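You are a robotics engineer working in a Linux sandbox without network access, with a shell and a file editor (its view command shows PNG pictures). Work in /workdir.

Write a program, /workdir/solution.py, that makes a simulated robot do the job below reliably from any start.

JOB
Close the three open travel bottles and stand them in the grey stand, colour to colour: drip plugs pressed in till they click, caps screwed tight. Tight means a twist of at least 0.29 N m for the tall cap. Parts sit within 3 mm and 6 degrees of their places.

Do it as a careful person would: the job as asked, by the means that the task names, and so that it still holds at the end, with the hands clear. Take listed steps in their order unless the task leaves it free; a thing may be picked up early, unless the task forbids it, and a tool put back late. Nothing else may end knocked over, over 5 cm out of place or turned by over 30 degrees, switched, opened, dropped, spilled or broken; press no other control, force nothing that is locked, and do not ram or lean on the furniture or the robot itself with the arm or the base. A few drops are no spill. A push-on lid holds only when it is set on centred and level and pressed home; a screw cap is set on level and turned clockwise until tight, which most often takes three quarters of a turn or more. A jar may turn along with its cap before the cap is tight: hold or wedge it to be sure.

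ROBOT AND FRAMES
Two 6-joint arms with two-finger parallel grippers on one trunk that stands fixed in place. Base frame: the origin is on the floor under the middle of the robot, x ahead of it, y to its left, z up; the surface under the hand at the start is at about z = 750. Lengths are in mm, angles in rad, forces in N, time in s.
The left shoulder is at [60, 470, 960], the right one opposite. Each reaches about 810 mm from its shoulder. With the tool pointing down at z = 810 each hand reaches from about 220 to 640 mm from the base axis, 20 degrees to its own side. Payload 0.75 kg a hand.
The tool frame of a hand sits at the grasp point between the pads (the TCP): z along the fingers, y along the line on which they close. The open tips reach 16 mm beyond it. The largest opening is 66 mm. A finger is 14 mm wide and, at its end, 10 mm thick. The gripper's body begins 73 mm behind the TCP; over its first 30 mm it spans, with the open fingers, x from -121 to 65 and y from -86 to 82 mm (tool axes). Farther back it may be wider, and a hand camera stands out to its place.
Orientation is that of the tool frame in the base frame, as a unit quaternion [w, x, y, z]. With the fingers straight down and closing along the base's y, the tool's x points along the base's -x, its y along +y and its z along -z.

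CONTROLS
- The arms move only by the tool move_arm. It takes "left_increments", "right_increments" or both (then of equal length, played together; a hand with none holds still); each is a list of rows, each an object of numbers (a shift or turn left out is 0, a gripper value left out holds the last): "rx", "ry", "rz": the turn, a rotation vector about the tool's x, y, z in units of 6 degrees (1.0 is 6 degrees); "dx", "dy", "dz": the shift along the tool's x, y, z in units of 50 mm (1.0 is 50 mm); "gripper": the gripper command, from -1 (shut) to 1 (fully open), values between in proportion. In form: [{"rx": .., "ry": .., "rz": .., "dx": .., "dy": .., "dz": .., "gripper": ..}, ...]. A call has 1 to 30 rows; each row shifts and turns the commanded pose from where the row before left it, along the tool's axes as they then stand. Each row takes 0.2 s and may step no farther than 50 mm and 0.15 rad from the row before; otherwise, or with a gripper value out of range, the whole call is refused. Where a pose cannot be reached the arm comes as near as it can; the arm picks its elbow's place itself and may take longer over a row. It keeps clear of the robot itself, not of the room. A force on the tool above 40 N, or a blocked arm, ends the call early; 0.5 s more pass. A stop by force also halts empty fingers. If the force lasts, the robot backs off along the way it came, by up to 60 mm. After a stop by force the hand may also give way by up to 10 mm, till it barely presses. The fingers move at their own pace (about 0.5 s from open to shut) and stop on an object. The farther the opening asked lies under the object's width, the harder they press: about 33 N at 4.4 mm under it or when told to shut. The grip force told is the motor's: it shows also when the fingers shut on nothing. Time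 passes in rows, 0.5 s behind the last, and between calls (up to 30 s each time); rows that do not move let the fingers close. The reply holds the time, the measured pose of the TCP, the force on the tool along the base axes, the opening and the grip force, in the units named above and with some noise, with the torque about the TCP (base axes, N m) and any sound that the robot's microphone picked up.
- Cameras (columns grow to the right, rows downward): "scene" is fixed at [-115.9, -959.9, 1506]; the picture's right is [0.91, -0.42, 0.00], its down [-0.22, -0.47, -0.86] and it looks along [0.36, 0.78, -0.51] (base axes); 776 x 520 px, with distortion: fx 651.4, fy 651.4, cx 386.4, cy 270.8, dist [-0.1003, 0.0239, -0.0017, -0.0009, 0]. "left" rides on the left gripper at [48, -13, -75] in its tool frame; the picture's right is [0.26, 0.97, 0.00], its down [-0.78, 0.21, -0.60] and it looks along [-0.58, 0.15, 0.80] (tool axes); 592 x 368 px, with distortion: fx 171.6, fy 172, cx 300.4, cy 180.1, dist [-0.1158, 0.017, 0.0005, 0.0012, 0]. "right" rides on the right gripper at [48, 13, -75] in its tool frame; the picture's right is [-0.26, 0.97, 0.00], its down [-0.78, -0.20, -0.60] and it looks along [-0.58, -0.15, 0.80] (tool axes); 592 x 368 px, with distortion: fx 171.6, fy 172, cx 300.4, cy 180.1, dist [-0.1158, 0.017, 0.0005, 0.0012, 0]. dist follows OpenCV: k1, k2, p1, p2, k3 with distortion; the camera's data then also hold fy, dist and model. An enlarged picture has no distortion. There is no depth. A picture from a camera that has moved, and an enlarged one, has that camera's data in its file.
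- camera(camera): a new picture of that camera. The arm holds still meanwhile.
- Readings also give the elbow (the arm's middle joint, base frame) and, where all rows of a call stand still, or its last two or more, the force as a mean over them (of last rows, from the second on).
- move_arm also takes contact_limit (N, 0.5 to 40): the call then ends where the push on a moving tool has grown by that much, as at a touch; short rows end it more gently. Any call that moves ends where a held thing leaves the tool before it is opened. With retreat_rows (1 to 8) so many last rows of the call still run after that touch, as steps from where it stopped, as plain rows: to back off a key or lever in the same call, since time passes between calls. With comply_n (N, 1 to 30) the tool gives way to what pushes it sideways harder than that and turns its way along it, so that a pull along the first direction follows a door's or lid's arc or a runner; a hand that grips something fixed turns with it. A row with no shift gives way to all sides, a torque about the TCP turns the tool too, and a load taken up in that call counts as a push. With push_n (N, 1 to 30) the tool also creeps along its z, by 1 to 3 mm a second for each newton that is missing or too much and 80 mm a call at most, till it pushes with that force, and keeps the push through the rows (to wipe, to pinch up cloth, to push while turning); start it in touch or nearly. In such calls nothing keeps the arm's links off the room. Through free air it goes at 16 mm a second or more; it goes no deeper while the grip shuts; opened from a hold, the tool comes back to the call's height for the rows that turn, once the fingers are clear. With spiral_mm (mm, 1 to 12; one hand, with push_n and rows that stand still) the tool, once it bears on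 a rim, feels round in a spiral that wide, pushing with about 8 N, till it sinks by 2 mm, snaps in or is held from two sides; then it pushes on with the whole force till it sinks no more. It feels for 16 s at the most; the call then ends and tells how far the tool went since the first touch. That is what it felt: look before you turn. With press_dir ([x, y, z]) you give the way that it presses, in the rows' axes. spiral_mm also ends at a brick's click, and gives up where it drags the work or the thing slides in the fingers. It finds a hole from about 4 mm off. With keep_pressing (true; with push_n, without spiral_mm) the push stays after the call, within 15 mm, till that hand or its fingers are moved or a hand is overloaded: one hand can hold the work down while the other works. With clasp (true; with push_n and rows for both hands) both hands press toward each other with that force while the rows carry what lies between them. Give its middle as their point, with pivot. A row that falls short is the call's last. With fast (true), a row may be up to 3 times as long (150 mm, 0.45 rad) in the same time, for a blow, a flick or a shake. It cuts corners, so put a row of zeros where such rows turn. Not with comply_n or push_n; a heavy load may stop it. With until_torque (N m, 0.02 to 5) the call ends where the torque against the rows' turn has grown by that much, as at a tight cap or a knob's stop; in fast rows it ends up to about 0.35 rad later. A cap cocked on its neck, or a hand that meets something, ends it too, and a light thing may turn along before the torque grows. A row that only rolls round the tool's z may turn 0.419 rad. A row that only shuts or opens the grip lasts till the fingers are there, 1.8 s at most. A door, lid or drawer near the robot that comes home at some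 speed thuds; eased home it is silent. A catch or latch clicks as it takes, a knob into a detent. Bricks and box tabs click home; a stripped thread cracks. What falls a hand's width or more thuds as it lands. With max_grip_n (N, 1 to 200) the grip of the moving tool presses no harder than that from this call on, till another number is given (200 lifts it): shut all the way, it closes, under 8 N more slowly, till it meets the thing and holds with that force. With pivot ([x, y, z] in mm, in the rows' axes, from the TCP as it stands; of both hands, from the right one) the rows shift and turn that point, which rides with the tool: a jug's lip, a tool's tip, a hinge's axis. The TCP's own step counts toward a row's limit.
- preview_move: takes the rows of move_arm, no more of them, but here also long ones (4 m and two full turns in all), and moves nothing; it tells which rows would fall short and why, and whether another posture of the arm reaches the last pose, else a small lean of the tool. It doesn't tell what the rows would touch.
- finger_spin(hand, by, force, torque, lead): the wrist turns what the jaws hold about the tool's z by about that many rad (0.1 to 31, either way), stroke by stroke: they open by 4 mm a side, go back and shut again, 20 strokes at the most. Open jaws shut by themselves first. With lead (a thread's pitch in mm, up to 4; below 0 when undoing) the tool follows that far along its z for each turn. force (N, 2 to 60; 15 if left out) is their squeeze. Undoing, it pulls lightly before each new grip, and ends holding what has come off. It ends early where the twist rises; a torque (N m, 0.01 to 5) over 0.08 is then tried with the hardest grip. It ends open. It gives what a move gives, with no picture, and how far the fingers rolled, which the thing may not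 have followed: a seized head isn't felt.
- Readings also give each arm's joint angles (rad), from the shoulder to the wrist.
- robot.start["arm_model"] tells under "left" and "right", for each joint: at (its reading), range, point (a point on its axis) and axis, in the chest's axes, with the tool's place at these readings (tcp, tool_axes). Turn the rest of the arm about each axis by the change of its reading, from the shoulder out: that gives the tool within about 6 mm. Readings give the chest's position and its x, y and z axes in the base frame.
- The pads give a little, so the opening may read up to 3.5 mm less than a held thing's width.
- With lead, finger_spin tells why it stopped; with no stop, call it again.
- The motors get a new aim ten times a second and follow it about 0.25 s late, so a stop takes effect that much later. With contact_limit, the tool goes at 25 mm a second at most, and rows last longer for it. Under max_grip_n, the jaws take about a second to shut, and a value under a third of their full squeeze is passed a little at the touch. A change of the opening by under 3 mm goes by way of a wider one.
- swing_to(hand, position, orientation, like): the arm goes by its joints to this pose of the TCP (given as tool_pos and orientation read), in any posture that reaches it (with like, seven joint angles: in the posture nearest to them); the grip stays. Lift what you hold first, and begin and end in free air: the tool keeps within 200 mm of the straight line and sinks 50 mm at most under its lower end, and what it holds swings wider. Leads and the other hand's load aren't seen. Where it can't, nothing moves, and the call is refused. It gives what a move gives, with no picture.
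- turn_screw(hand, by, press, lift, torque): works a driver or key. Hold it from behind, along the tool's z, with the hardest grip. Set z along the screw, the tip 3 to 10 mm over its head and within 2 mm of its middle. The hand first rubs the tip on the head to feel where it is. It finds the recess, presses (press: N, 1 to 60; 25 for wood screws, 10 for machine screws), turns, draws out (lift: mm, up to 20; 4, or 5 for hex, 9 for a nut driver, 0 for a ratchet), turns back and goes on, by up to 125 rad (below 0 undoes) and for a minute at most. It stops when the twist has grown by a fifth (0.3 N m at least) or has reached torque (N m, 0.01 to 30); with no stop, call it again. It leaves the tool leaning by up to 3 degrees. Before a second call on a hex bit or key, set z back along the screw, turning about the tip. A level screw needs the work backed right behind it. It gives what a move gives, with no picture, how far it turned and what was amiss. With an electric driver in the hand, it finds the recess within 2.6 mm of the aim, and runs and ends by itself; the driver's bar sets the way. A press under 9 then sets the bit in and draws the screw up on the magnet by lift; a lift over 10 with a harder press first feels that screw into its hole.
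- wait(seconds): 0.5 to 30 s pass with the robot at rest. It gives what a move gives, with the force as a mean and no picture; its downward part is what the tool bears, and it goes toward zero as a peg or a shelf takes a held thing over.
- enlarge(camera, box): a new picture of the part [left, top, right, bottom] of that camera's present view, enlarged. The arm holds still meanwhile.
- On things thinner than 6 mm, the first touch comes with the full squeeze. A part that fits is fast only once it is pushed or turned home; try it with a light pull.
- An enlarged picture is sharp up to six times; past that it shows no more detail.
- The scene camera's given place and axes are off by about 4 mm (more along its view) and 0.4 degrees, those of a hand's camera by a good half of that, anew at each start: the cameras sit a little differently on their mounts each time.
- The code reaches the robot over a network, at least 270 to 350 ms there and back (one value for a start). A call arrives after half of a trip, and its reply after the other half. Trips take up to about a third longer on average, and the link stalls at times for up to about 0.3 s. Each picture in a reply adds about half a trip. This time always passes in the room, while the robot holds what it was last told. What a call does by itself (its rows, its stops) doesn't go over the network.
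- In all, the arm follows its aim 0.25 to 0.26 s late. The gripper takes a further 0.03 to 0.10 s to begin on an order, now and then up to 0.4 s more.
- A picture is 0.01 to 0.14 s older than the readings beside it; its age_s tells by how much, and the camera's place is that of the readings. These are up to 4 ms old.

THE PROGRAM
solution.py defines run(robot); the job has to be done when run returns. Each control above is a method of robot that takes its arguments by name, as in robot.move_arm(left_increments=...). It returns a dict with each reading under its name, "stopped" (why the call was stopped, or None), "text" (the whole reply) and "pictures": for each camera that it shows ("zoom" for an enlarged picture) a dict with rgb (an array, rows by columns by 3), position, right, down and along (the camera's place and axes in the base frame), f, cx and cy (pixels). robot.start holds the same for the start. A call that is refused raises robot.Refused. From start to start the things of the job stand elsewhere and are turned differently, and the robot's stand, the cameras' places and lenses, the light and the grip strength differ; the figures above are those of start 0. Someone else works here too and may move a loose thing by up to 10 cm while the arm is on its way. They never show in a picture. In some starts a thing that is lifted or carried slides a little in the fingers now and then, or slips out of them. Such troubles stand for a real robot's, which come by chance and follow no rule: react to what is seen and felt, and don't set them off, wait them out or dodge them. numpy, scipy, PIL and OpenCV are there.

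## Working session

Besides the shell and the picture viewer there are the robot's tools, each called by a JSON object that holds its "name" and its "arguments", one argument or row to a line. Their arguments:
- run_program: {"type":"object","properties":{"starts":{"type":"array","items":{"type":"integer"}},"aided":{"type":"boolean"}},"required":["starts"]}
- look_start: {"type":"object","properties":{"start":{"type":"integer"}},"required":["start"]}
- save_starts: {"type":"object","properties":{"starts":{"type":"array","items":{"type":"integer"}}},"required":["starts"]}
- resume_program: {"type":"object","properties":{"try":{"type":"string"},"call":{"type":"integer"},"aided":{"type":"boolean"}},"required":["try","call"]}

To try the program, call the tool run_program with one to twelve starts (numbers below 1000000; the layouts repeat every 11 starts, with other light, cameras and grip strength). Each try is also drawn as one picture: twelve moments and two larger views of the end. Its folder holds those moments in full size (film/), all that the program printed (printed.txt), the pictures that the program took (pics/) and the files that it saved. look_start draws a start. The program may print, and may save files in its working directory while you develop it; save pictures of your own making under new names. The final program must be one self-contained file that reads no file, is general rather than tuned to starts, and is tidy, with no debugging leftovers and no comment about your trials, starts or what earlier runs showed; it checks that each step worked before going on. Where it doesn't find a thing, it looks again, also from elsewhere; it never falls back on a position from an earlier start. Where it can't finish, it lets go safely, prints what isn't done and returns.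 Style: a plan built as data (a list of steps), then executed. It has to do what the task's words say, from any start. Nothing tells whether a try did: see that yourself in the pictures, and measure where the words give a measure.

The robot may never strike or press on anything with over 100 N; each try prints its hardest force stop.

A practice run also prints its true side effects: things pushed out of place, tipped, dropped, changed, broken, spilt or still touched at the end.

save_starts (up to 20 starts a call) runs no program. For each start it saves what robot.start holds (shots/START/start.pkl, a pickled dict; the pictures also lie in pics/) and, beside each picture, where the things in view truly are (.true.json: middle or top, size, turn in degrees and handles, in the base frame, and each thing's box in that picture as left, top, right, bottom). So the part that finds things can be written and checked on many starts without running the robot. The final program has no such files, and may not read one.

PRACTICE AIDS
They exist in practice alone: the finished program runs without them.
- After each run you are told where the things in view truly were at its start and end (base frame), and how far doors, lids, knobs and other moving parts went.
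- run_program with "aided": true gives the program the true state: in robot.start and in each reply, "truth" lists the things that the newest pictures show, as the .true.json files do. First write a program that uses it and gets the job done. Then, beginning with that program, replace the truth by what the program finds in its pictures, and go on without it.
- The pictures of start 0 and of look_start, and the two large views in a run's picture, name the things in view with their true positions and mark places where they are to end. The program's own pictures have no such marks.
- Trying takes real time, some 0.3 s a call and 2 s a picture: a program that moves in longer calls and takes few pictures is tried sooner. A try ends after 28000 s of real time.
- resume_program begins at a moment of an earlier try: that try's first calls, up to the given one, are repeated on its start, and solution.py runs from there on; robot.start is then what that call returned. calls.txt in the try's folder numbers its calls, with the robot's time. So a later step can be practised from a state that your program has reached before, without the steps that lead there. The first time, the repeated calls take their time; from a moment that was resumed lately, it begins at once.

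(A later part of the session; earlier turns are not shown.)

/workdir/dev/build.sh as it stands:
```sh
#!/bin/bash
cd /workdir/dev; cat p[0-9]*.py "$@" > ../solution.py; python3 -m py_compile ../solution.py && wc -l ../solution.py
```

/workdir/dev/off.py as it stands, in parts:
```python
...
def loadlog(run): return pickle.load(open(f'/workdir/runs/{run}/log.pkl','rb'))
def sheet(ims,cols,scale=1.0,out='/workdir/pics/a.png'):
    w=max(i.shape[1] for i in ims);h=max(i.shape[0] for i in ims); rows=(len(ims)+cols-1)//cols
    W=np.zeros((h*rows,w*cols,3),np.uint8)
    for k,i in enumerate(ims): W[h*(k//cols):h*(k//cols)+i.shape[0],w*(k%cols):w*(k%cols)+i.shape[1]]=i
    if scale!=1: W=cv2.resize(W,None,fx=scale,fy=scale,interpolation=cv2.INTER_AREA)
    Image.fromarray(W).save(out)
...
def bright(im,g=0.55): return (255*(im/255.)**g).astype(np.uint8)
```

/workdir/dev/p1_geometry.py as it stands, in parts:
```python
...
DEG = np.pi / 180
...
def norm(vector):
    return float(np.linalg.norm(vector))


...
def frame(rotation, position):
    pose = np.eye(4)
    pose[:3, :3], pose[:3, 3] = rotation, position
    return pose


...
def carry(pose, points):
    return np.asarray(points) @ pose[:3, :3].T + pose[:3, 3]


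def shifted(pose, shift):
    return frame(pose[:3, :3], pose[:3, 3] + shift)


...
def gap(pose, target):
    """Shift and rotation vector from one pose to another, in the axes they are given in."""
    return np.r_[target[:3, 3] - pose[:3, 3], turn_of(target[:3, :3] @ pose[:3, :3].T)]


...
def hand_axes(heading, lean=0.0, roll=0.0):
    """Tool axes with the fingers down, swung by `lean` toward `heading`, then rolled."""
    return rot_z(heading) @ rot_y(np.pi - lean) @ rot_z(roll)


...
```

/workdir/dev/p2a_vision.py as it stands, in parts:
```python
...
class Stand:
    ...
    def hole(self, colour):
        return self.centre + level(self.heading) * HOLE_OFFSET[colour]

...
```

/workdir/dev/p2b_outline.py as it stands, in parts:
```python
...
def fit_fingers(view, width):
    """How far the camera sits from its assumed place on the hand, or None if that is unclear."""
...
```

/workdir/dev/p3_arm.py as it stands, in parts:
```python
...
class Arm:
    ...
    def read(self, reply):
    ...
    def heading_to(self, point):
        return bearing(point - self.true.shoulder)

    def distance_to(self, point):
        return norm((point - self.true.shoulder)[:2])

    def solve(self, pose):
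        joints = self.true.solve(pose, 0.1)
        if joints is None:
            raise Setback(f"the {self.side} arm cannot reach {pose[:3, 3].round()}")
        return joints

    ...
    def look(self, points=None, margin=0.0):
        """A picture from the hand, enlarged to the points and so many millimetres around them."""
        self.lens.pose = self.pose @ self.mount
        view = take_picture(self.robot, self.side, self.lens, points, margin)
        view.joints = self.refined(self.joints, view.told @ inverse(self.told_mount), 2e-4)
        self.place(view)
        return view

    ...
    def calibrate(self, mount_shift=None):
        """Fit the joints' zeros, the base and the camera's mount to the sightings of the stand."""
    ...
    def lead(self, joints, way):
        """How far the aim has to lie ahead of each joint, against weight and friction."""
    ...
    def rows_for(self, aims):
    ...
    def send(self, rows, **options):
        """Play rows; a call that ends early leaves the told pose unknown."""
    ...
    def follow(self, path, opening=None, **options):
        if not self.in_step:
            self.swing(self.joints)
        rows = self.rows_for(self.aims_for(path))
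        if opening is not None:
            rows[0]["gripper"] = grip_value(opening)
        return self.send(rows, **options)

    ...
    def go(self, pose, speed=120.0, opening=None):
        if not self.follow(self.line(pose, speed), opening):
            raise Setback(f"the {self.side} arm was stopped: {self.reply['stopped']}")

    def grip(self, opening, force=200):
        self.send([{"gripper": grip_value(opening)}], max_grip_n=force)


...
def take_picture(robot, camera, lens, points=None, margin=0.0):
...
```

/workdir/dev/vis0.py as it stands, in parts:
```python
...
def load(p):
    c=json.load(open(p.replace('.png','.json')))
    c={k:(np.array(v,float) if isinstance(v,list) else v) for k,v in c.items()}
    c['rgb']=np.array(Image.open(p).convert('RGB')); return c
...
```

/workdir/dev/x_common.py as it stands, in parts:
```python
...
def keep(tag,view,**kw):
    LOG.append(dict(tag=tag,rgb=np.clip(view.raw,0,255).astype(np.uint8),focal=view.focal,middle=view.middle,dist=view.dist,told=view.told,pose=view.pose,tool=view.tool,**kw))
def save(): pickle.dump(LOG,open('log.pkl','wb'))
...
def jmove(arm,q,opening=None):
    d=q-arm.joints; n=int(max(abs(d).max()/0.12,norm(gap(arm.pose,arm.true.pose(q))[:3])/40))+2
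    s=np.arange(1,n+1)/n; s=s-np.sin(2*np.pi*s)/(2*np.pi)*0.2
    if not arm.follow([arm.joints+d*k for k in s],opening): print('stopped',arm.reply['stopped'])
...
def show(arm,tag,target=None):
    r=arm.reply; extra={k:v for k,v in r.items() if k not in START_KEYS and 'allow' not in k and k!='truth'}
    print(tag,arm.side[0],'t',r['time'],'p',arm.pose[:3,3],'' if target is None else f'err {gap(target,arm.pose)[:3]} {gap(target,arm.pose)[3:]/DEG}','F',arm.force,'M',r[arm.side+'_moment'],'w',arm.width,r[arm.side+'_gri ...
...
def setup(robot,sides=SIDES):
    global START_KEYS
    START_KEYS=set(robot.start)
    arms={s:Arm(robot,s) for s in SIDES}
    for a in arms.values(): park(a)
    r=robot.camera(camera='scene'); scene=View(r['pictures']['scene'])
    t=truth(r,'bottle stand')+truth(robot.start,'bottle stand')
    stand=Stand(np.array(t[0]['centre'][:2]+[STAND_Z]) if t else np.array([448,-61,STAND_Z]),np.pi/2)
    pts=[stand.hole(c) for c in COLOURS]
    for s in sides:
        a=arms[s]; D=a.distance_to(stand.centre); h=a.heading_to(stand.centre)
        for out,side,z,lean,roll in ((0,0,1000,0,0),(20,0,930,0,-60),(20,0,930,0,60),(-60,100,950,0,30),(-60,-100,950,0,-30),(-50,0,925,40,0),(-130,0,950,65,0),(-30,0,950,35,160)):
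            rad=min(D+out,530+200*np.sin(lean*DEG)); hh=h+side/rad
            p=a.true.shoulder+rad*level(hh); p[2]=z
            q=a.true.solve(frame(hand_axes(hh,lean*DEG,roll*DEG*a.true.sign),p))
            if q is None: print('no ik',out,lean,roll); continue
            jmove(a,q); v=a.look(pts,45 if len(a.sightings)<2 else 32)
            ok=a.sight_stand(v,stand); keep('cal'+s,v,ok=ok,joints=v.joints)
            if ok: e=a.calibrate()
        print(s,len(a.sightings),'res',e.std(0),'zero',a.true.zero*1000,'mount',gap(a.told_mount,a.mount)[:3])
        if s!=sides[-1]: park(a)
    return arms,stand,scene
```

```bash
cd /workdir/dev; sed -i 's/^TIP_X, TIP_Z = .*/TIP_X, TIP_Z = 2.9, 16.5/' p2b_outline.py
python3 - <<'E'
import re
s=open('p3_arm.py').read()
s=s.replace('''    def grip(self, opening, force=200):''','''    def settle(self, pose, tolerance=0.5, tries=3):
        """Trim the aim till the readings agree with the pose."""
        joints = self.solve(pose)
        for _ in range(tries):
            error = joints - self.joints
            if norm(gap(self.pose, pose)[:3]) < tolerance and abs(error).max() < 0.008:
                break
            same = np.sign(error) == self.way
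            worth = abs(error) > np.array([0.5, 0.5, 0.7, 2, 1.5, 4]) / 1000
            aim = np.where(same, self.aim + error, joints + self.lead(joints, np.sign(error) * 0.8))
            self.way = np.where(worth, np.sign(error), self.way)
            self.send(self.rows_for([np.where(worth, aim, self.aim)]))

    def grip(self, opening, force=200):''')
open('p3_arm.py','w').write(s)
s=open('x_common.py').read()
s=s.replace("        a=arms[s]; D=a.distance_to(stand.centre)","        a=arms[s]; a.grip(40); v=a.look(carry(a.pose,[[0,-30,16],[0,30,16],[0,0,-15]]),8); ms=fit_fingers(v,a.width); a.ms=ms; print('fingers',ms); a.grip(66)\n        D=a.distance_to(stand.centre)")
s=s.replace("e=a.calibrate()","e=a.calibrate(ms)")
s+='''
def near(reply,name,p):
    ts=[t for t in reply.get('truth',[]) if name in t['name']]
    return min(ts,key=lambda t:norm(np.array(t['centre'])-p)) if ts else None
def brief(t): return None if t is None else (t['centre'],'yaw',t['yaw'],'tilt',t['tilt'])
_tp=take_picture
class Spy:
    def __init__(s,r): s.r=r; s.last=None; s.start=r.start; s.Refused=r.Refused; s.n=0
    def __getattr__(s,k):
        f=getattr(s.r,k)
        def g(**kw):
            s.n+=1; s.last=f(**kw)
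            if k in('camera','enlarge'): s.pic=s.last
            return s.last
        return g
def peek(arm,name,p,tag,margin=30):
    v=arm.look([p],margin); t=near(arm.robot.pic,name,p); keep(tag,v,truth=arm.robot.pic.get('truth'),w=arm.width); return t
def speek(robot,scene,names,p,tag,margin=70):
    v=take_picture(robot,'scene',scene,[p],margin); keep(tag,v,truth=robot.pic.get('truth'))
    print('  ',tag,[brief(near(robot.pic,n,p)) for n in names])
def down(arm,p,roll=0,lean=0): return frame(hand_axes(arm.heading_to(p),lean*DEG,roll*DEG),p)
def fine(arm,pose,tag,speed=60,opening=None):
    arm.go(pose,speed,opening); e=gap(pose,arm.pose)[:3]; arm.settle(pose); print('   first',e,end=' '); show(arm,tag,pose)
'''
open('x_common.py','w').write(s)
E
cat > x2.py <<'E'
def run(robot):
    robot=Spy(robot)
    try: body(robot)
    finally: save()
def body(robot):
    arms,stand,scene=setup(robot,('right',))
    a=arms['right']; A=np.array
    bottle=A([437,-260,802.]); plug=A([330,-152,767.]); cap=A([313,-300,772.])
    # close-ups
    for name,p in (('banded',bottle+[0,0,25]),('plug',plug),('cap',cap)):
        for dh,lean,d in ((0,45,85),(0,20,75)) if name!='banded' else ((-20,60,110),(0,15,70)):
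            R=hand_axes(a.heading_to(p)+dh*DEG,lean*DEG,0); R=R if name=='banded' else R
            pose=frame(R,p-R[:,2]*d-R[:,0]*-5); q=a.true.solve(pose)
            if q is None: print('noik',name,lean); continue
            jmove(a,a.solve(shifted(pose,[0,0,80]))); a.go(pose); t=peek(a,name,p,'close_'+name,22 if name!='banded' else 45); print(name,brief(t)); a.go(shifted(pose,[0,0,80]))
    # bottle
    jmove(a,a.solve(down(a,bottle+[0,0,90])))
    t=peek(a,'banded',bottle,'pre',50); b=A(t['centre'],float); g=down(a,b+[0,0,22])
    fine(a,shifted(g,[0,0,50]),'above',opening=56); fine(a,g,'at'); a.grip(0); show(a,'shut')
    a.go(shifted(g,[0,0,45]),60); show(a,'lift',shifted(g,[0,0,45])); t=peek(a,'banded',b+[0,0,45],'held',50); print('held',brief(t), A(t['centre'])-a.pose[:3,3])
    h=stand.hole('pink'); g=down(a,h+[0,0,68+6]); fine(a,shifted(g,[0,0,15]),'over',100); fine(a,g,'over2'); t=peek(a,'banded',h+[0,0,50],'over',50); print(brief(t))
    for dz in (-10,-20,-26,-30,-34):
        a.go(shifted(g,[0,0,dz]),30); show(a,f'dz{dz}',shifted(g,[0,0,dz]))
    a.grip(50); show(a,'open'); t=peek(a,'banded',h+[0,0,50],'in',50); print('in hole',brief(t)); B=A(t['centre'],float); top=B+[0,0,46]
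    a.go(down(a,top+[0,0,50])); peek(a,'banded',top,'mouth',22)
    # plug
    jmove(a,a.solve(down(a,plug+[0,0,130]))); a.go(down(a,plug+[0,0,60]),opening=30)
    t=peek(a,'plug',plug,'pre',25); b=A(t['centre'],float); g=down(a,b+[0,0,-11.5+11+16.5+0.5])
    fine(a,shifted(g,[0,0,20]),'above'); fine(a,g,'at'); peek(a,'plug',plug,'around',25); a.grip(0); show(a,'shut'); peek(a,'plug',plug,'shut',25)
    a.go(shifted(g,[0,0,110]),100); t=peek(a,'plug',b+[0,0,110],'held',25); print('held',brief(t), A(t['centre'])-a.pose[:3,3])
    g=down(a,top+[0,0,28+4]); fine(a,shifted(g,[0,0,10]),'over',100); fine(a,g,'over2'); t=peek(a,'plug',top,'over',25); print(brief(t))
    for dz in (-4,-8,-12,-16,-20,-26,-32,-40,-50):
        a.follow([a.solve(shifted(g,[0,0,dz]))]*2); show(a,f'dz{dz}',shifted(g,[0,0,dz]))
        if dz in (-12,-20,-50): t=peek(a,'plug',top,'press',25); print('   ',brief(t),brief(near(robot.pic,'banded',top)))
    print(a.reply['text'])
    a.follow([a.joints]); a.grip(30); a.go(down(a,top+[0,0,70])); t=peek(a,'plug',top,'plugged',25); print('plugged',brief(t),brief(near(robot.pic,'banded',top)))
    # cap
    jmove(a,a.solve(down(a,cap+[0,0,140]))); a.go(down(a,cap+[0,0,60]),opening=48)
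    t=peek(a,'cap',cap,'pre',28); b=A(t['centre'],float); g=down(a,b+[0,0,12])
    fine(a,shifted(g,[0,0,30]),'above'); fine(a,g,'at'); a.grip(0); show(a,'shut')
    a.go(shifted(g,[0,0,130]),100); t=peek(a,'cap',b+[0,0,130],'held',28); print('held',brief(t), A(t['centre'])-a.pose[:3,3])
    g=down(a,top+[0,0,28.5+18]); fine(a,shifted(g,[0,0,5]),'over',100); fine(a,g,'over2'); t=peek(a,'cap',top,'over',32); print(brief(t))
    for dz in (-10,-18,-22,-26,-30,-36):
        a.follow([a.solve(shifted(g,[0,0,dz]))]*2); show(a,f'dz{dz}',shifted(g,[0,0,dz]))
    t=peek(a,'cap',top,'on',32); print('on',brief(t),brief(near(robot.pic,'banded',top)))
    for k in range(4):
        a.read(robot.finger_spin(hand='right',by=3.0,force=30,torque=0.4,lead=3)); show(a,'spin'); print(a.reply['text'][-330:] if k in(0,3) else '')
        t=peek(a,'cap',top,'spun',32); print('spun',brief(t),brief(near(robot.pic,'banded',top)))
    a.in_step=False; a.grip(50); a.go(down(a,top+[0,0,90])); peek(a,'cap',top,'end',32)
E
./build.sh x_common.py x2.py
```

```text
815 ../solution.py
```

{"name": "run_program", "arguments": {
  "starts": [1],
  "aided": true
}}

```text
start 1: the program ran to its end; ended at 391 s after 153 calls; force stops 0; side effects: none; picture: runs/008_start1/film.png
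truly, at the start (base frame, mm): blue-banded bottle middle [399.0, 142.0, 796.0], turned 174.0 degrees; pink-banded bottle middle [437.0, -260.0, 802.0], turned -65.0 degrees; green-banded bottle middle [546.0, -169.0, 802.0], turned -29.0 degrees; drip plug middle [447.0, -360.0, 759.0], turned -141.0 degrees; tall cap middle [589.0, -53.0, 766.0], turned -98.0 degrees; drip plug middle [458.0, -42.0, 767.0], turned 66.0 degrees; tall cap middle [313.0, -300.0, 772.0], turned 130.0 degrees; drip plug middle [330.0, -152.0, 767.0], turned -41.0 degrees; tall cap middle [455.0, 64.0, 772.0], turned -22.0 degrees; bottle stand middle [398.0, -111.0, 769.0], turned -90.0 degrees; bottle board middle [433.0, -121.0, 758.0], turned -90.0 degrees; lens box middle [358.0, 385.0, 759.0], turned -86.0 degrees; wipes box middle [463.0, 380.0, 758.0], turned -95.0 degrees
truly, at the end (base frame, mm): blue-banded bottle middle [399.0, 142.0, 796.0], turned 174.0 degrees; pink-banded bottle middle [399.0, -111.0, 808.0], turned -172.0 degrees; green-banded bottle middle [546.0, -169.0, 802.0], turned -29.0 degrees; drip plug middle [447.0, -360.0, 759.0], turned -141.0 degrees; tall cap middle [589.0, -53.0, 766.0], turned -98.0 degrees; drip plug middle [458.0, -42.0, 767.0], turned 66.0 degrees; tall cap middle [399.0, -111.0, 858.0], turned -161.0 degrees; drip plug middle [399.0, -111.0, 857.0], turned -150.0 degrees; tall cap middle [455.0, 64.0, 772.0], turned -22.0 degrees; bottle stand middle [399.0, -110.0, 769.0], turned -90.0 degrees; bottle board middle [433.0, -121.0, 758.0], turned -90.0 degrees; lens box middle [358.0, 385.0, 759.0], turned -86.0 degrees; wipes box middle [463.0, 380.0, 758.0], turned -95.0 degrees; bottle leaflet middle [771.0, -93.0, 883.0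], turned -92.0 degrees
0. ] F [ 1.5 -0.7  0.6] M [-0.02, 0.05, 0.0] w 27.9 33.0  
dz-26 r t 218.5 p [ 398.2 -110.5  873.9] err [-0.8 -0.5 -0.6] [-0.1  0.   0. ] F [0.4 0.6 0.9] M [-0.01, 0.06, 0.02] w 27.9 32.7  
dz-30 r t 219.8 p [ 398.5 -110.6  870.6] err [-0.5 -0.6  0.1] [-0.1 -0.1  0. ] F [1.  0.6 5.6] M [-0.04, 0.08, -0.02] w 27.9 33.7  
dz-36 r t 221.0 p [ 398.7 -110.5  870.4] err [-0.3 -0.5  5.9] [-0.  -0.1 -0. ] F [-2.3 -1.8 11.1] M [-0.2, 0.21, -0.06] w 27.9 33.1  
on ([398.0, -110.0, 860.0], 'yaw', 143.0, 'tilt', 0) ([398.0, -110.0, 808.0], 'yaw', -48.0, 'tilt', 0)
spin r t 290.2 p [ 403.1 -111.4  850.3]  F [-0.3 -0.7  0.9] M [0.02, -0.03, 0.03] w 66.0 0.1  {'left_mean force': [0.05, -0.05, 0.08], 'right_mean force': [-0.06, 0.16, 1.23], 'fingers rolled': 2.67, 'strokes': 5}
 [-0.06, 0.16, 1.23]
right_moment: [0.02, -0.03, 0.03]
right_width: 66.0
right_gripper_force: 0.1
right_joint angles: [0.81, 0.639, 0.0, 1.33, -0.01, 1.206, 3.061]
right_elbow: [218.1, -304.1, 1166.0]
chest position: [0.1, 0.0, 959.8]
chest axes: [[1.0, 0.0, 0.0], [0.0, 1.0, 0.0], [0.0, 0.0, 1.0]]
fingers rolled: 2.67
strokes: 5
spun ([398.0, -111.0, 859.0], 'yaw', -8.0, 'tilt', 0) ([398.0, -111.0, 808.0], 'yaw', -52.0, 'tilt', 0)
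spin r t 335.8 p [ 403.5 -109.2  850.2]  F [4.6 3.  0.8] M [-0.03, 0.04, 0.02] w 65.3 0.0  {'left_mean force': [0.18, 0.07, -0.31], 'right_mean force': [2.97, 2.75, -0.2], 'fingers rolled': 3.002, 'strokes': 4}

spun ([399.0, -110.0, 859.0], 'yaw', -179.0, 'tilt', 0) ([399.0, -110.0, 808.0], 'yaw', 142.0, 'tilt', 0)
spin r t 358.4 p [ 401.5 -111.1  850.2]  F [-3.6 -3.1 -0.5] M [0.02, -0.09, 0.09] w 42.3 0.0  {'left_mean force': [0.19, -0.13, -0.1], 'right_mean force': [-2.99, -3.3, -0.2], 'fingers rolled': 3.002, 'strokes': 3}

spun ([398.0, -111.0, 859.0], 'yaw', 9.0, 'tilt', 0) ([398.0, -111.0, 808.0], 'yaw', -29.0, 'tilt', 0)
spin r t 381.0 p [ 403.9 -110.5  851. ]  F [-3.3 -3.   1.3] M [0.07, -0.02, 0.03] w 42.3 0.1  {'left_mean force': [-0.21, 0.02, -0.12], 'right_mean force': [-2.26, -1.84, 0.31], 'fingers rolled': 3.002, 'strokes': 3}
26, -1.84, 0.31]
right_moment: [0.07, -0.02, 0.03]
right_width: 42.3
right_gripper_force: 0.1
right_joint angles: [0.808, 0.644, 0.0, 1.316, -0.009, 1.218, 2.286]
right_elbow: [218.1, -305.2, 1165.8]
chest position: [0.1, 0.0, 959.8]
chest axes: [[1.0, 0.0, 0.0], [0.0, 1.0, 0.0], [0.0, 0.0, 1.0]]
fingers rolled: 3.002
strokes: 3
spun ([399.0, -111.0, 858.0], 'yaw', -161.0, 'tilt', 0) ([399.0, -111.0, 808.0], 'yaw', -172.0, 'tilt', 0)
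```

```bash
cd /workdir; cut -c1-260 runs/008_start1/printed.txt | grep -v "^left_\|^chest\|^right_" | head -90; cd dev; cat > sh.py <<'E'
exec(open('off.py').read())
run=sys.argv[1]; tags=sys.argv[2].split(','); cols=int(sys.argv[3]); sc=float(sys.argv[4])
ims=[]
for d in loadlog(run):
    if any(d['tag'].startswith(t) for t in tags):
        im=bright(d['rgb'],0.75).copy(); cv2.putText(im,d['tag'],(5,25),0,0.9,(255,255,0),2); ims.append(im)
if len(sys.argv)>5: ims=eval('ims['+sys.argv[5]+']')
sheet(ims,cols,sc); print(len(ims))
E
python3 sh.py 008_start1 close 3 0.8
```

```text
fingers [ 0.5  1.3 -2.5]
right 8 res [0.3 0.4 0.2 0.2 0.4 0.2] zero [ -1.9   5.4   2.   38.2 -14.8   8. ] mount [ 0.6  1.2 -2.4]
banded ([437.0, -260.0, 802.0], 'yaw', -65.0, 'tilt', 0)
banded ([437.0, -260.0, 802.0], 'yaw', -65.0, 'tilt', 0)
plug ([330.0, -152.0, 767.0], 'yaw', -41.0, 'tilt', 0)
plug ([339.0, -230.0, 767.0], 'yaw', -41.0, 'tilt', 0)
noik cap 45
cap ([313.0, -300.0, 772.0], 'yaw', 130.0, 'tilt', 0)
   first [-1.5 -1.  -0.4] above r t 101.8 p [ 436.1 -261.2  874.2] err [-0.9 -1.2  0.2] [-0.1 -0.   0.1] F [ 2.4  1.7 -1. ] M [0.02, 0.0, 0.02] w 55.8 0.0  
   first [-1.3 -0.3  0.4] at r t 107.3 p [ 437.3 -259.9  824.4] err [0.3 0.1 0.4] [-0.  -0.1 -0. ] F [ 2.8  1.1 -2.3] M [0.08, 0.0, 0.03] w 55.8 0.0  
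shut r t 109.0 p [ 436.8 -260.2  824.8]  F [-0.1  0.3 -0.3] M [0.0, -0.09, 0.05] w 33.9 33.0  {'left_mean force': [0.09, -0.1, 0.09], 'right_mean force': [1.16, 0.71, -0.49]}
lift r t 111.2 p [ 436.1 -260.7  868. ] err [-0.9 -0.7 -1. ] [-0.3  0.4  0.2] F [ 0.1 -0.4 -2.8] M [0.04, -0.06, -0.05] w 33.9 32.8  
held ([435.0, -261.0, 846.0], 'yaw', -64.0, 'tilt', 1) [ -1.1  -0.3 -22. ]
   first [-1.7 -1.  -0.4] over r t 118.0 p [ 397.3 -111.8  868.6] err [-0.7 -0.8 -2.4] [-0.1  0.2 -0. ] F [ 4.4  4.5 -1.5] M [0.0, -0.04, 0.03] w 33.9 33.3  
   first [-0.6 -1.2 -0.2] over2 r t 122.7 p [ 397.3 -111.3  856.2] err [-0.7 -0.3  0.2] [-0.2  0.1 -0.1] F [ 1.6  0.9 -2.8] M [0.0, 0.06, 0.02] w 33.9 33.5  
([397.0, -110.0, 834.0], 'yaw', -47.0, 'tilt', 0)
dz-10 r t 125.1 p [ 397.5 -112.1  845.6] err [-0.5 -1.1 -0.4] [-0.1  0.2 -0.3] F [0.6 0.4 1.7] M [-0.03, 0.0, -0.03] w 33.9 33.1  
dz-20 r t 126.7 p [ 397.9 -112.5  835.8] err [-0.1 -1.5 -0.2] [-0.1 -0.   0. ] F [0.8 0.3 0.6] M [0.0, 0.06, -0.07] w 33.9 32.9  
dz-26 r t 128.2 p [ 398.6 -111.   830.5] err [ 0.6 -0.   0.5] [ 0.  -0.1  0. ] F [-1.1 -1.6  3.3] M [-0.13, 0.09, 0.0] w 33.9 33.5  
dz-30 r t 129.6 p [ 398.9 -110.8  830.3] err [0.9 0.2 4.3] [ 0.1 -0.2  0. ] F [-0.3 -1.5  9.4] M [-0.12, 0.08, 0.05] w 33.9 32.9  
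dz-34 r t 131.0 p [ 399.  -110.7  830.3] err [1.  0.3 8.3] [ 0.2 -0.2  0. ] F [-1.1 -1.4 14.2] M [-0.17, 0.17, 0.02] w 33.9 32.5  
open r t 132.2 p [ 397.1 -112.1  821.8]  F [1.6 0.  2.3] M [-0.06, -0.01, 0.02] w 50.1 0.1  {'left_mean force': [0.09, -0.14, -0.12], 'right_mean force': [-0.08, -0.54, 5.57]}
in hole ([399.0, -110.0, 808.0], 'yaw', -47.0, 'tilt', 0)
   first [-1.3 -0.6 -0.4] above r t 145.7 p [ 341.3 -247.8  803.3] err [ 0.3  0.2 -0.2] [ 0.1 -0.  -0.3] F [-1.9 -2.4  1.6] M [0.03, -0.06, 0.1] w 30.1 0.0  
   first [-1.4 -1.1 -0.3] at r t 150.6 p [ 341.7 -248.2  783.8] err [ 0.7 -0.2  0.3] [-0.1 -0.1 -0. ] F [ 0.3 -1.  -2.9] M [0.02, -0.03, 0.05] w 30.1 0.0  
shut r t 152.4 p [ 341.6 -247.2  784.1]  F [-0.6  1.2 -1.2] M [-0.02, 0.01, -0.06] w 11.6 33.1  {'left_mean force': [-0.23, 0.1, -0.01], 'right_mean force': [-0.05, -0.11, -1.15]}
held ([338.0, -248.0, 878.0], 'yaw', -40.0, 'tilt', 0) [ -2.    0.4 -15.7]
   first [-1.2 -1.1 -0.7] over r t 160.2 p [ 399.  -110.2  896. ] err [ 0.  -0.2 -0. ] [-0.   0.2  0. ] F [-3.8 -4.  -0.8] M [0.02, -0.04, -0.06] w 11.6 33.0  
   first [-1.  -1.8 -0.7] over2 r t 164.8 p [ 399.2 -110.3  886.1] err [ 0.2 -0.3  0.1] [-0.1 -0.1  0.1] F [ 0.   0.6 -2.6] M [0.02, -0.03, 0.08] w 11.6 33.0  
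([398.0, -110.0, 871.0], 'yaw', -32.0, 'tilt', 0)
dz-4 r t 166.7 p [ 397.5 -111.7  881.4] err [-1.5 -1.7 -0.6] [-0.1  0.2  0. ] F [ 1.1 -0.2  1.5] M [-0.07, 0.01, 0.04] w 11.6 33.1  
dz-8 r t 168.2 p [ 398.1 -110.4  880.9] err [-0.9 -0.4  2.9] [ 0.2  0.  -0. ] F [-3.1 -3.6  5.8] M [-0.14, 0.08, -0.01] w 11.6 32.8  
dz-12 r t 169.6 p [ 398.2 -110.9  873.4] err [-0.8 -0.9 -0.6] [ 0.2 -0.3  0. ] F [1.6 1.5 2.4] M [-0.02, -0.01, 0.05] w 11.6 33.1  
    ([397.0, -111.0, 858.0], 'yaw', -32.0, 'tilt', 0) ([398.0, -110.0, 808.0], 'yaw', -47.0, 'tilt', 1)
dz-16 r t 171.5 p [ 399.1 -109.6  873.1] err [0.1 0.4 3.1] [ 0.2 -0.2 -0. ] F [-1.4 -2.8  4. ] M [-0.1, -0.02, 0.03] w 11.6 32.8  
dz-20 r t 173.0 p [ 400.  -109.1  872.8] err [1.  0.9 6.8] [ 0.7 -0.5 -0.1] F [ 0.   0.7 12.5] M [-0.15, 0.12, -0.07] w 11.6 33.4  
    ([399.0, -109.0, 857.0], 'yaw', -33.0, 'tilt', 1) ([399.0, -109.0, 808.0], 'yaw', -48.0, 'tilt', 1)
dz-26 r t 174.9 p [ 400.9 -108.3  873.2] err [ 1.9  1.7 13.2] [ 1.2 -1.  -0.1] F [-1.7 -0.1 17.3] M [-0.13, 0.15, -0.04] w 11.6 32.8  
dz-32 r t 176.2 p [ 401.7 -107.3  872.9] err [ 2.7  2.7 18.9] [ 1.4 -1.3 -0. ] F [-1.6 -1.9 19.5] M [-0.08, 0.18, -0.06] w 11.6 33.6  
dz-40 r t 177.6 p [ 404.  -104.6  871.9] err [ 5.   5.4 25.9] [ 2.  -2.1 -0.1] F [-2.1 -2.  24.8] M [-0.07, 0.23, 0.04] w 11.6 33.0  
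dz-50 r t 179.0 p [ 406.2 -102.6  871.7] err [ 7.2  7.4 35.7] [ 2.8 -2.5 -0.2] F [-3.1 -3.  34.5] M [-0.33, 0.35, -0.08] w 11.6 32.4  
    ([405.0, -103.0, 858.0], 'yaw', -33.0, 'tilt', 7) ([401.0, -107.0, 809.0], 'yaw', -48.0, 'tilt', 7)
time: 179.0
right joints allow a turn about the tool's z of: [2.967, -2.967]
plugged ([398.0, -110.0, 857.0], 'yaw', -31.0, 'tilt', 0) ([398.0, -110.0, 808.0], 'yaw', -48.0, 'tilt', 0)
   first [-0.8 -1.5 -0.9] above r t 194.4 p [ 312.7 -299.8  814.3] err [-0.3  0.2  0.3] [ 0.   0.  -0.1] F [-1.7 -0.9 -0.3] M [0.01, 0.01, 0.0] w 47.6 0.0  
   first [-0.8 -2.3 -0.7] at r t 199.5 p [ 313.2 -299.8  784. ] err [ 0.2  0.2 -0. ] [ 0.  -0.2  0.4] F [ 0.5  0.1 -2.3] M [-0.02, 0.06, 0.04] w 47.6 0.1  
shut r t 200.7 p [ 313.1 -299.2  784.4]  F [ 1.5  0.  -0.3] M [-0.03, 0.01, 0.04] w 27.9 33.1  {'left_mean force': [0.0, -0.16, 0.31], 'right_mean force': [0.52, -0.18, -0.52]}
held ([311.0, -299.0, 903.0], 'yaw', 130.0, 'tilt', 0) [ -0.6   0.5 -10.6]
   first [-1.3 -1.8 -1.8] over r t 209.1 p [ 398.9 -109.7  905.7] err [-0.1  0.3  0.2] [-0.  -0.1  0. ] F [-4.1 -3.4  0.3] M [0.05, 0.01, -0.03] w 27.9 32.9  
   first [-1.5 -0.4 -1.4] over2 r t 212.5 p [ 398.9 -109.9  900.1] err [-0.1  0.1 -0.4] [0.  0.2 0.1] F [-3.3 -4.1 -0.3] M [0.02, -0.06, 0.01] w 27.9 33.3  
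([398.0, -110.0, 889.0], 'yaw', 143.0, 'tilt', 0)
dz-10 r t 214.4 p [ 398.1 -111.3  889.5] err [-0.9 -1.3 -1. ] [-0.1  0.1  0.1] F [1.7 0.3 1.5] M [0.01, 0.11, 0.07] w 27.9 32.9  
dz-18 r t 215.9 p [ 398.1 -110.4  881.5] err [-0.9 -0.4 -1. ] [-0.2  0.1  0. ] F [ 0.5 -0.2  2.2] M [-0.02, 0.07, 0.06] w 27.9 32.8  
dz-22 r t 217.3 p [ 398.2 -110.4  877.8] err [-0.8 -0.4 -0.7] [-0.1 -0.   0. ] F [ 1.5 -0.7  0.6] M [-0.02, 0.05, 0.0] w 27.9 33.0  
dz-26 r t 218.5 p [ 398.2 -110.5  873.9] err [-0.8 -0.5 -0.6] [-0.1  0.   0. ] F [0.4 0.6 0.9] M [-0.01, 0.06, 0.02] w 27.9 32.7  
dz-30 r t 219.8 p [ 398.5 -110.6  870.6] err [-0.5 -0.6  0.1] [-0.1 -0.1  0. ] F [1.  0.6 5.6] M [-0.04, 0.08, -0.02] w 27.9 33.7  
dz-36 r t 221.0 p [ 398.7 -110.5  870.4] err [-0.3 -0.5  5.9] [-0.  -0.1 -0. ] F [-2.3 -1.8 11.1] M [-0.2, 0.21, -0.06] w 27.9 33.1  
on ([398.0, -110.0, 860.0], 'yaw', 143.0, 'tilt', 0) ([398.0, -110.0, 808.0], 'yaw', -48.0, 'tilt', 0)
spin r t 290.2 p [ 403.1 -111.4  850.3]  F [-0.3 -0.7  0.9] M [0.02, -0.03, 0.03] w 66.0 0.1  {'left_mean force': [0.05, -0.05, 0.08], 'right_mean force': [-0.06, 0.16, 1.23], 'fingers rolled': 2.67, 'strokes': 5}
 [-0.06, 0.16, 1.23]
fingers rolled: 2.67
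strokes: 5
spun ([398.0, -111.0, 859.0], 'yaw', -8.0, 'tilt', 0) ([398.0, -111.0, 808.0], 'yaw', -52.0, 'tilt', 0)
spin r t 335.8 p [ 403.5 -109.2  850.2]  F [4.6 3.  0.8] M [-0.03, 0.04, 0.02] w 65.3 0.0  {'left_mean force': [0.18, 0.07, -0.31], 'right_mean force': [2.97, 2.75, -0.2], 'fingers rolled': 3.002, 'strokes': 4}

spun ([399.0, -110.0, 859.0], 'yaw', -179.0, 'tilt', 0) ([399.0, -110.0, 808.0], 'yaw', 142.0, 'tilt', 0)
spin r t 358.4 p [ 401.5 -111.1  850.2]  F [-3.6 -3.1 -0.5] M [0.02, -0.09, 0.09] w 42.3 0.0  {'left_mean force': [0.19, -0.13, -0.1], 'right_mean force': [-2.99, -3.3, -0.2], 'fingers rolled': 3.002, 'strokes': 3}

spun ([398.0, -111.0, 859.0], 'yaw', 9.0, 'tilt', 0) ([398.0, -111.0, 808.0], 'yaw', -29.0, 'tilt', 0)
spin r t 381.0 p [ 403.9 -110.5  851. ]  F [-3.3 -3.   1.3] M [0.07, -0.02, 0.03] w 42.3 0.1  {'left_mean force': [-0.21, 0.02, -0.12], 'right_mean force': [-2.26, -1.84, 0.31], 'fingers rolled': 3.002, 'strokes': 3}
26, -1.84, 0.31]
fingers rolled: 3.002
strokes: 3
spun ([399.0, -111.0, 858.0], 'yaw', -161.0, 'tilt', 0) ([399.0, -111.0, 808.0], 'yaw', -172.0, 'tilt', 0)
5
```

View /workdir/pics/a.png

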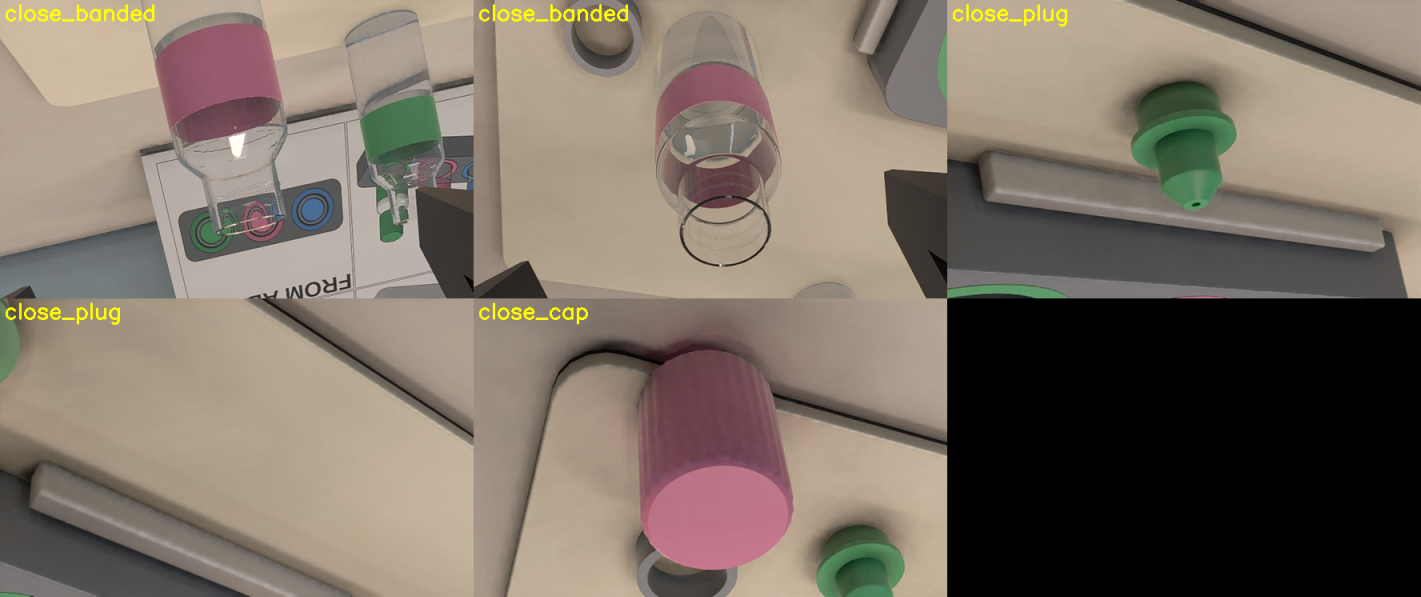

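```bash
cd /workdir; sed -n '1,6p;95,118p' runs/008_start1/calls.txt | cut -c1-250; ls runs/008_start1; grep -il "click\|sound" -r runs/008_start1 | head; cd dev;  python3 sh.py 008_start1 held,over,in,mouth,around,shut,press,plugged,on,spun,end 4 0.62
```

```text
1 1.5 s swing_to
2 4.7 s move_arm
3 5.7 s swing_to
4 8.6 s move_arm
5 8.9 s camera
6 10.3 s move_arm
95 162.8 s move_arm
96 163.8 s move_arm
97 164.8 s move_arm
98 165.1 s enlarge
99 166.7 s move_arm
100 168.2 s move_arm
101 169.6 s move_arm
102 169.9 s enlarge
103 171.5 s move_arm
104 173.0 s move_arm
105 173.3 s enlarge
106 174.9 s move_arm
107 176.2 s move_arm
108 177.6 s move_arm
109 179.0 s move_arm
110 179.3 s enlarge
111 180.5 s move_arm
112 181.7 s move_arm
113 183.6 s move_arm
114 183.9 s enlarge
115 186.9 s move_arm
116 189.1 s move_arm
117 189.4 s enlarge
118 191.2 s move_arm
calls.txt
film
film.png
log.pkl
pics
printed.txt
solution.py
runs/008_start1/log.pkl
20
```

View /workdir/pics/a.png

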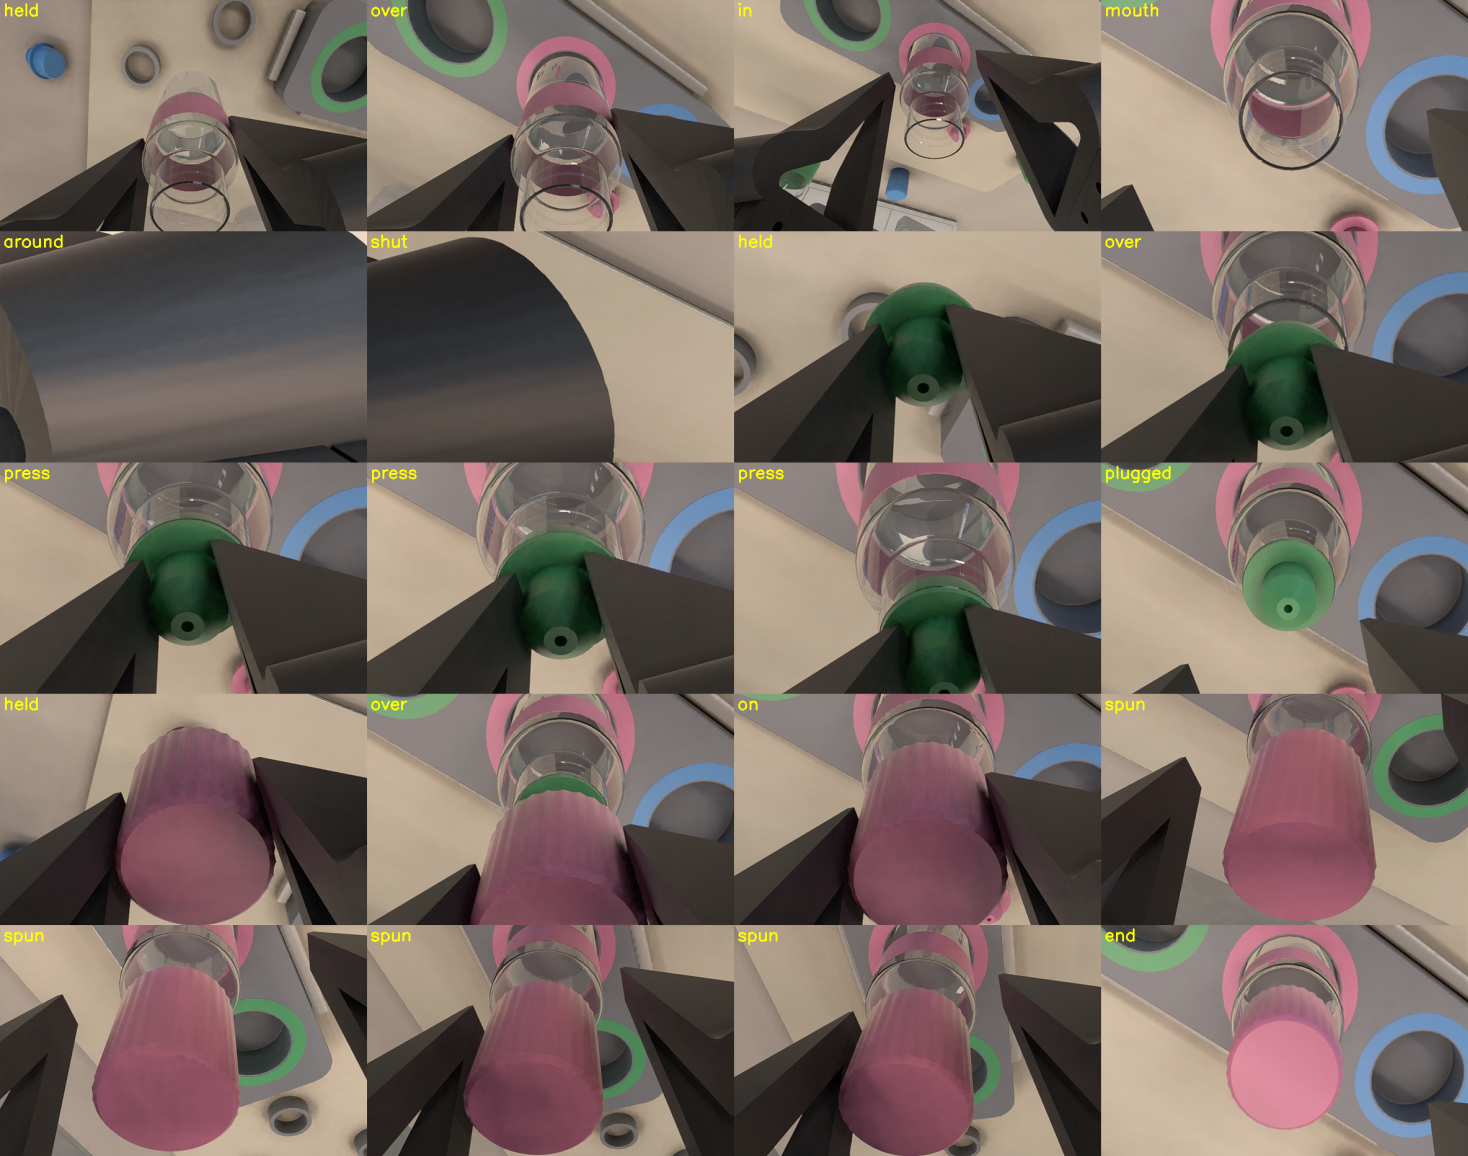

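```bash
cd /workdir; python3 - <<'E'
import pickle,re
s=pickle.load(open('shots/1/start.pkl','rb')); print(list(s)); print(s['text'][-400:])
b=open('runs/008_start1/log.pkl','rb').read()
for m in re.finditer(rb'(?i)click|sound',b): print(m.start(),b[m.start()-20:m.end()+20])
L=pickle.load(open('runs/008_start1/log.pkl','rb'))
print([t for t in L[-1]['truth']])
E
grep -n -A22 "^dz-50" runs/008_start1/printed.txt | cut -c1-200 | tail -22
```

```text
['stopped', 'text', 'time', 'left_tool_pos', 'left_orientation', 'left_wrist_force', 'left_moment', 'left_width', 'left_gripper_force', 'left_joint angles', 'left_elbow', 'right_tool_pos', 'right_orientation', 'right_wrist_force', 'right_moment', 'right_width', 'right_gripper_force', 'right_joint angles', 'right_elbow', 'chest position', 'chest axes', 'pictures', 'arm_model']
: [310.6, -168.7, 1095.5]
right_orientation: [-0.005, -0.003, 1.0, -0.008]
right_wrist_force: [-0.9, 0.0, -0.4]
right_moment: [0.02, -0.01, -0.01]
right_width: 65.8
right_gripper_force: 0.1
right_joint angles: [0.876, 0.134, 0.0, 1.283, -0.002, 1.744, 0.871]
right_elbow: [123.8, -395.1, 1251.5]
chest position: [0.1, 0.0, 959.8]
chest axes: [[1.0, 0.0004, 0.0], [-0.0004, 1.0, 0.0], [0.0, 0.0, 1.0]]
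16132352 b'RMHNIEMIDNJDMICLICLICLICKGAKGALGCJGBHE@FD?EC='
16849227 b'GGdHHdIHcIHaIF`IFcLIcLIcKHhOKrXSx^Wy_Vy_Uy_U{'
16852779 b'FFcHHaGGbIIbJH`IGcLIcLIcKHeLHnTOw\\Ux]Uy^Uy^T|'
[{'name': 'blue-banded bottle', 'centre': [399.0, 142.0, 796.0], 'size': [35.0, 35.0, 92.0], 'yaw': 174.0, 'tilt': 0, 'foot_top_z': [750.0, 842.0]}, {'name': 'pink-banded bottle', 'centre': [399.0, -111.0, 808.0], 'size': [35.0, 35.0, 92.0], 'yaw': -172.0, 'tilt': 0, 'foot_top_z': [762.0, 854.0]}, {'name': 'green-banded bottle', 'centre': [546.0, -169.0, 802.0], 'size': [35.0, 35.0, 92.0], 'yaw': -29.0, 'tilt': 0, 'foot_top_z': [756.0, 848.0]}, {'name': 'drip plug', 'centre': [447.0, -360.0, 759.0], 'size': [22.0, 22.0, 23.0], 'yaw': -141.0, 'tilt': 117, 'foot_top_z': [740.0, 778.0]}, {'name': 'tall cap', 'centre': [589.0, -53.0, 766.0], 'size': [29.0, 29.0, 33.0], 'yaw': -98.0, 'tilt': 0, 'foot_top_z': [750.0, 783.0]}, {'name': 'tall cap', 'centre': [399.0, -111.0, 858.0], 'size': [29.0, 29.0, 33.0], 'yaw': -161.0, 'tilt': 0, 'foot_top_z': [842.0, 875.0]}, {'name': 'drip plug', 'centre': [399.0, -111.0, 857.0], 'size': [22.0, 22.0, 23.0], 'yaw': -150.0, 'tilt': 0, 'foot_top_z': [846.0, 869.0]}, {'name': 'tall cap', 'centre': [455.0, 64.0, 772.0], 'size': [29.0, 29.0, 33.0], 'yaw': -22.0, 'tilt': 0, 'foot_top_z': [756.0, 789.0]}, {'name': 'bottle stand', 'centre': [399.0, -110.0, 769.0], 'size': [190.0, 62.0, 26.0], 'yaw': -90.0, 'tilt': 0, 'foot_top_z': [756.0, 782.0]}, {'name': 'bottle board', 'centre': [433.0, -121.0, 758.0], 'size': [420.0, 250.0, 16.0], 'yaw': -90.0, 'tilt': 0, 'foot_top_z': [750.0, 766.0]}, {'name': 'lens box', 'centre': [358.0, 385.0, 759.0], 'size': [88.0, 52.0, 18.0], 'yaw': -86.0, 'tilt': 0, 'foot_top_z': [750.0, 768.0]}, {'name': 'wipes box', 'centre': [463.0, 380.0, 758.0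], 'size': [80.0, 48.0, 16.0], 'yaw': -95.0, 'tilt': 0, 'foot_top_z': [750.0, 766.0]}, {'name': 'bottle leaflet', 'centre': [771.0, -93.0, 883.0], 'size': [420.0, 193.0, 265.0], 'yaw': -92.0, 'tilt': 0, 'foot_top_z': [750.0, 1015.0]}]
42-    ([405.0, -103.0, 858.0], 'yaw', -33.0, 'tilt', 7) ([401.0, -107.0, 809.0], 'yaw', -48.0, 'tilt', 7)
43-time: 179.0
44-left_tool_pos: [347.6, 471.0, 1031.9]
45-left_orientation: [0.003, -0.001, 1.0, 0.0]
46-left_wrist_force: [-0.8, -0.3, 0.2]
47-left_moment: [0.02, 0.02, 0.03]
48-left_width: 66.0
49-left_gripper_force: 0.1
50-left_joint angles: [-0.003, -0.234, 0.0, 1.918, 0.0, 1.452, -0.003]
51-left_elbow: [48.2, 470.1, 1266.9]
52-right_tool_pos: [407.3, -102.7, 871.0]
53-right_orientation: [0.032, -0.412, 0.911, -0.007]
54-right_wrist_force: [-3.1, -3.0, 34.5]
55-right_moment: [-0.33, 0.35, -0.08]
56-right_width: 11.6
57-right_gripper_force: 32.4
58-right_joint angles: [0.829, 0.583, 0.0, 1.354, -0.042, 1.152, -0.003]
59-right_elbow: [204.8, -312.1, 1177.4]
60-right joints allow a turn about the tool's z of: [2.967, -2.967]
61-chest position: [-0.4, 0.0, 959.8]
62-chest axes: [[1.0, 0.0, 0.0006], [0.0, 1.0, 0.0], [-0.0006, 0.0, 1.0]]
63-plugged ([398.0, -110.0, 857.0], 'yaw', -31.0, 'tilt', 0) ([398.0, -110.0, 808.0], 'yaw', -48.0, 'tilt', 0)
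```

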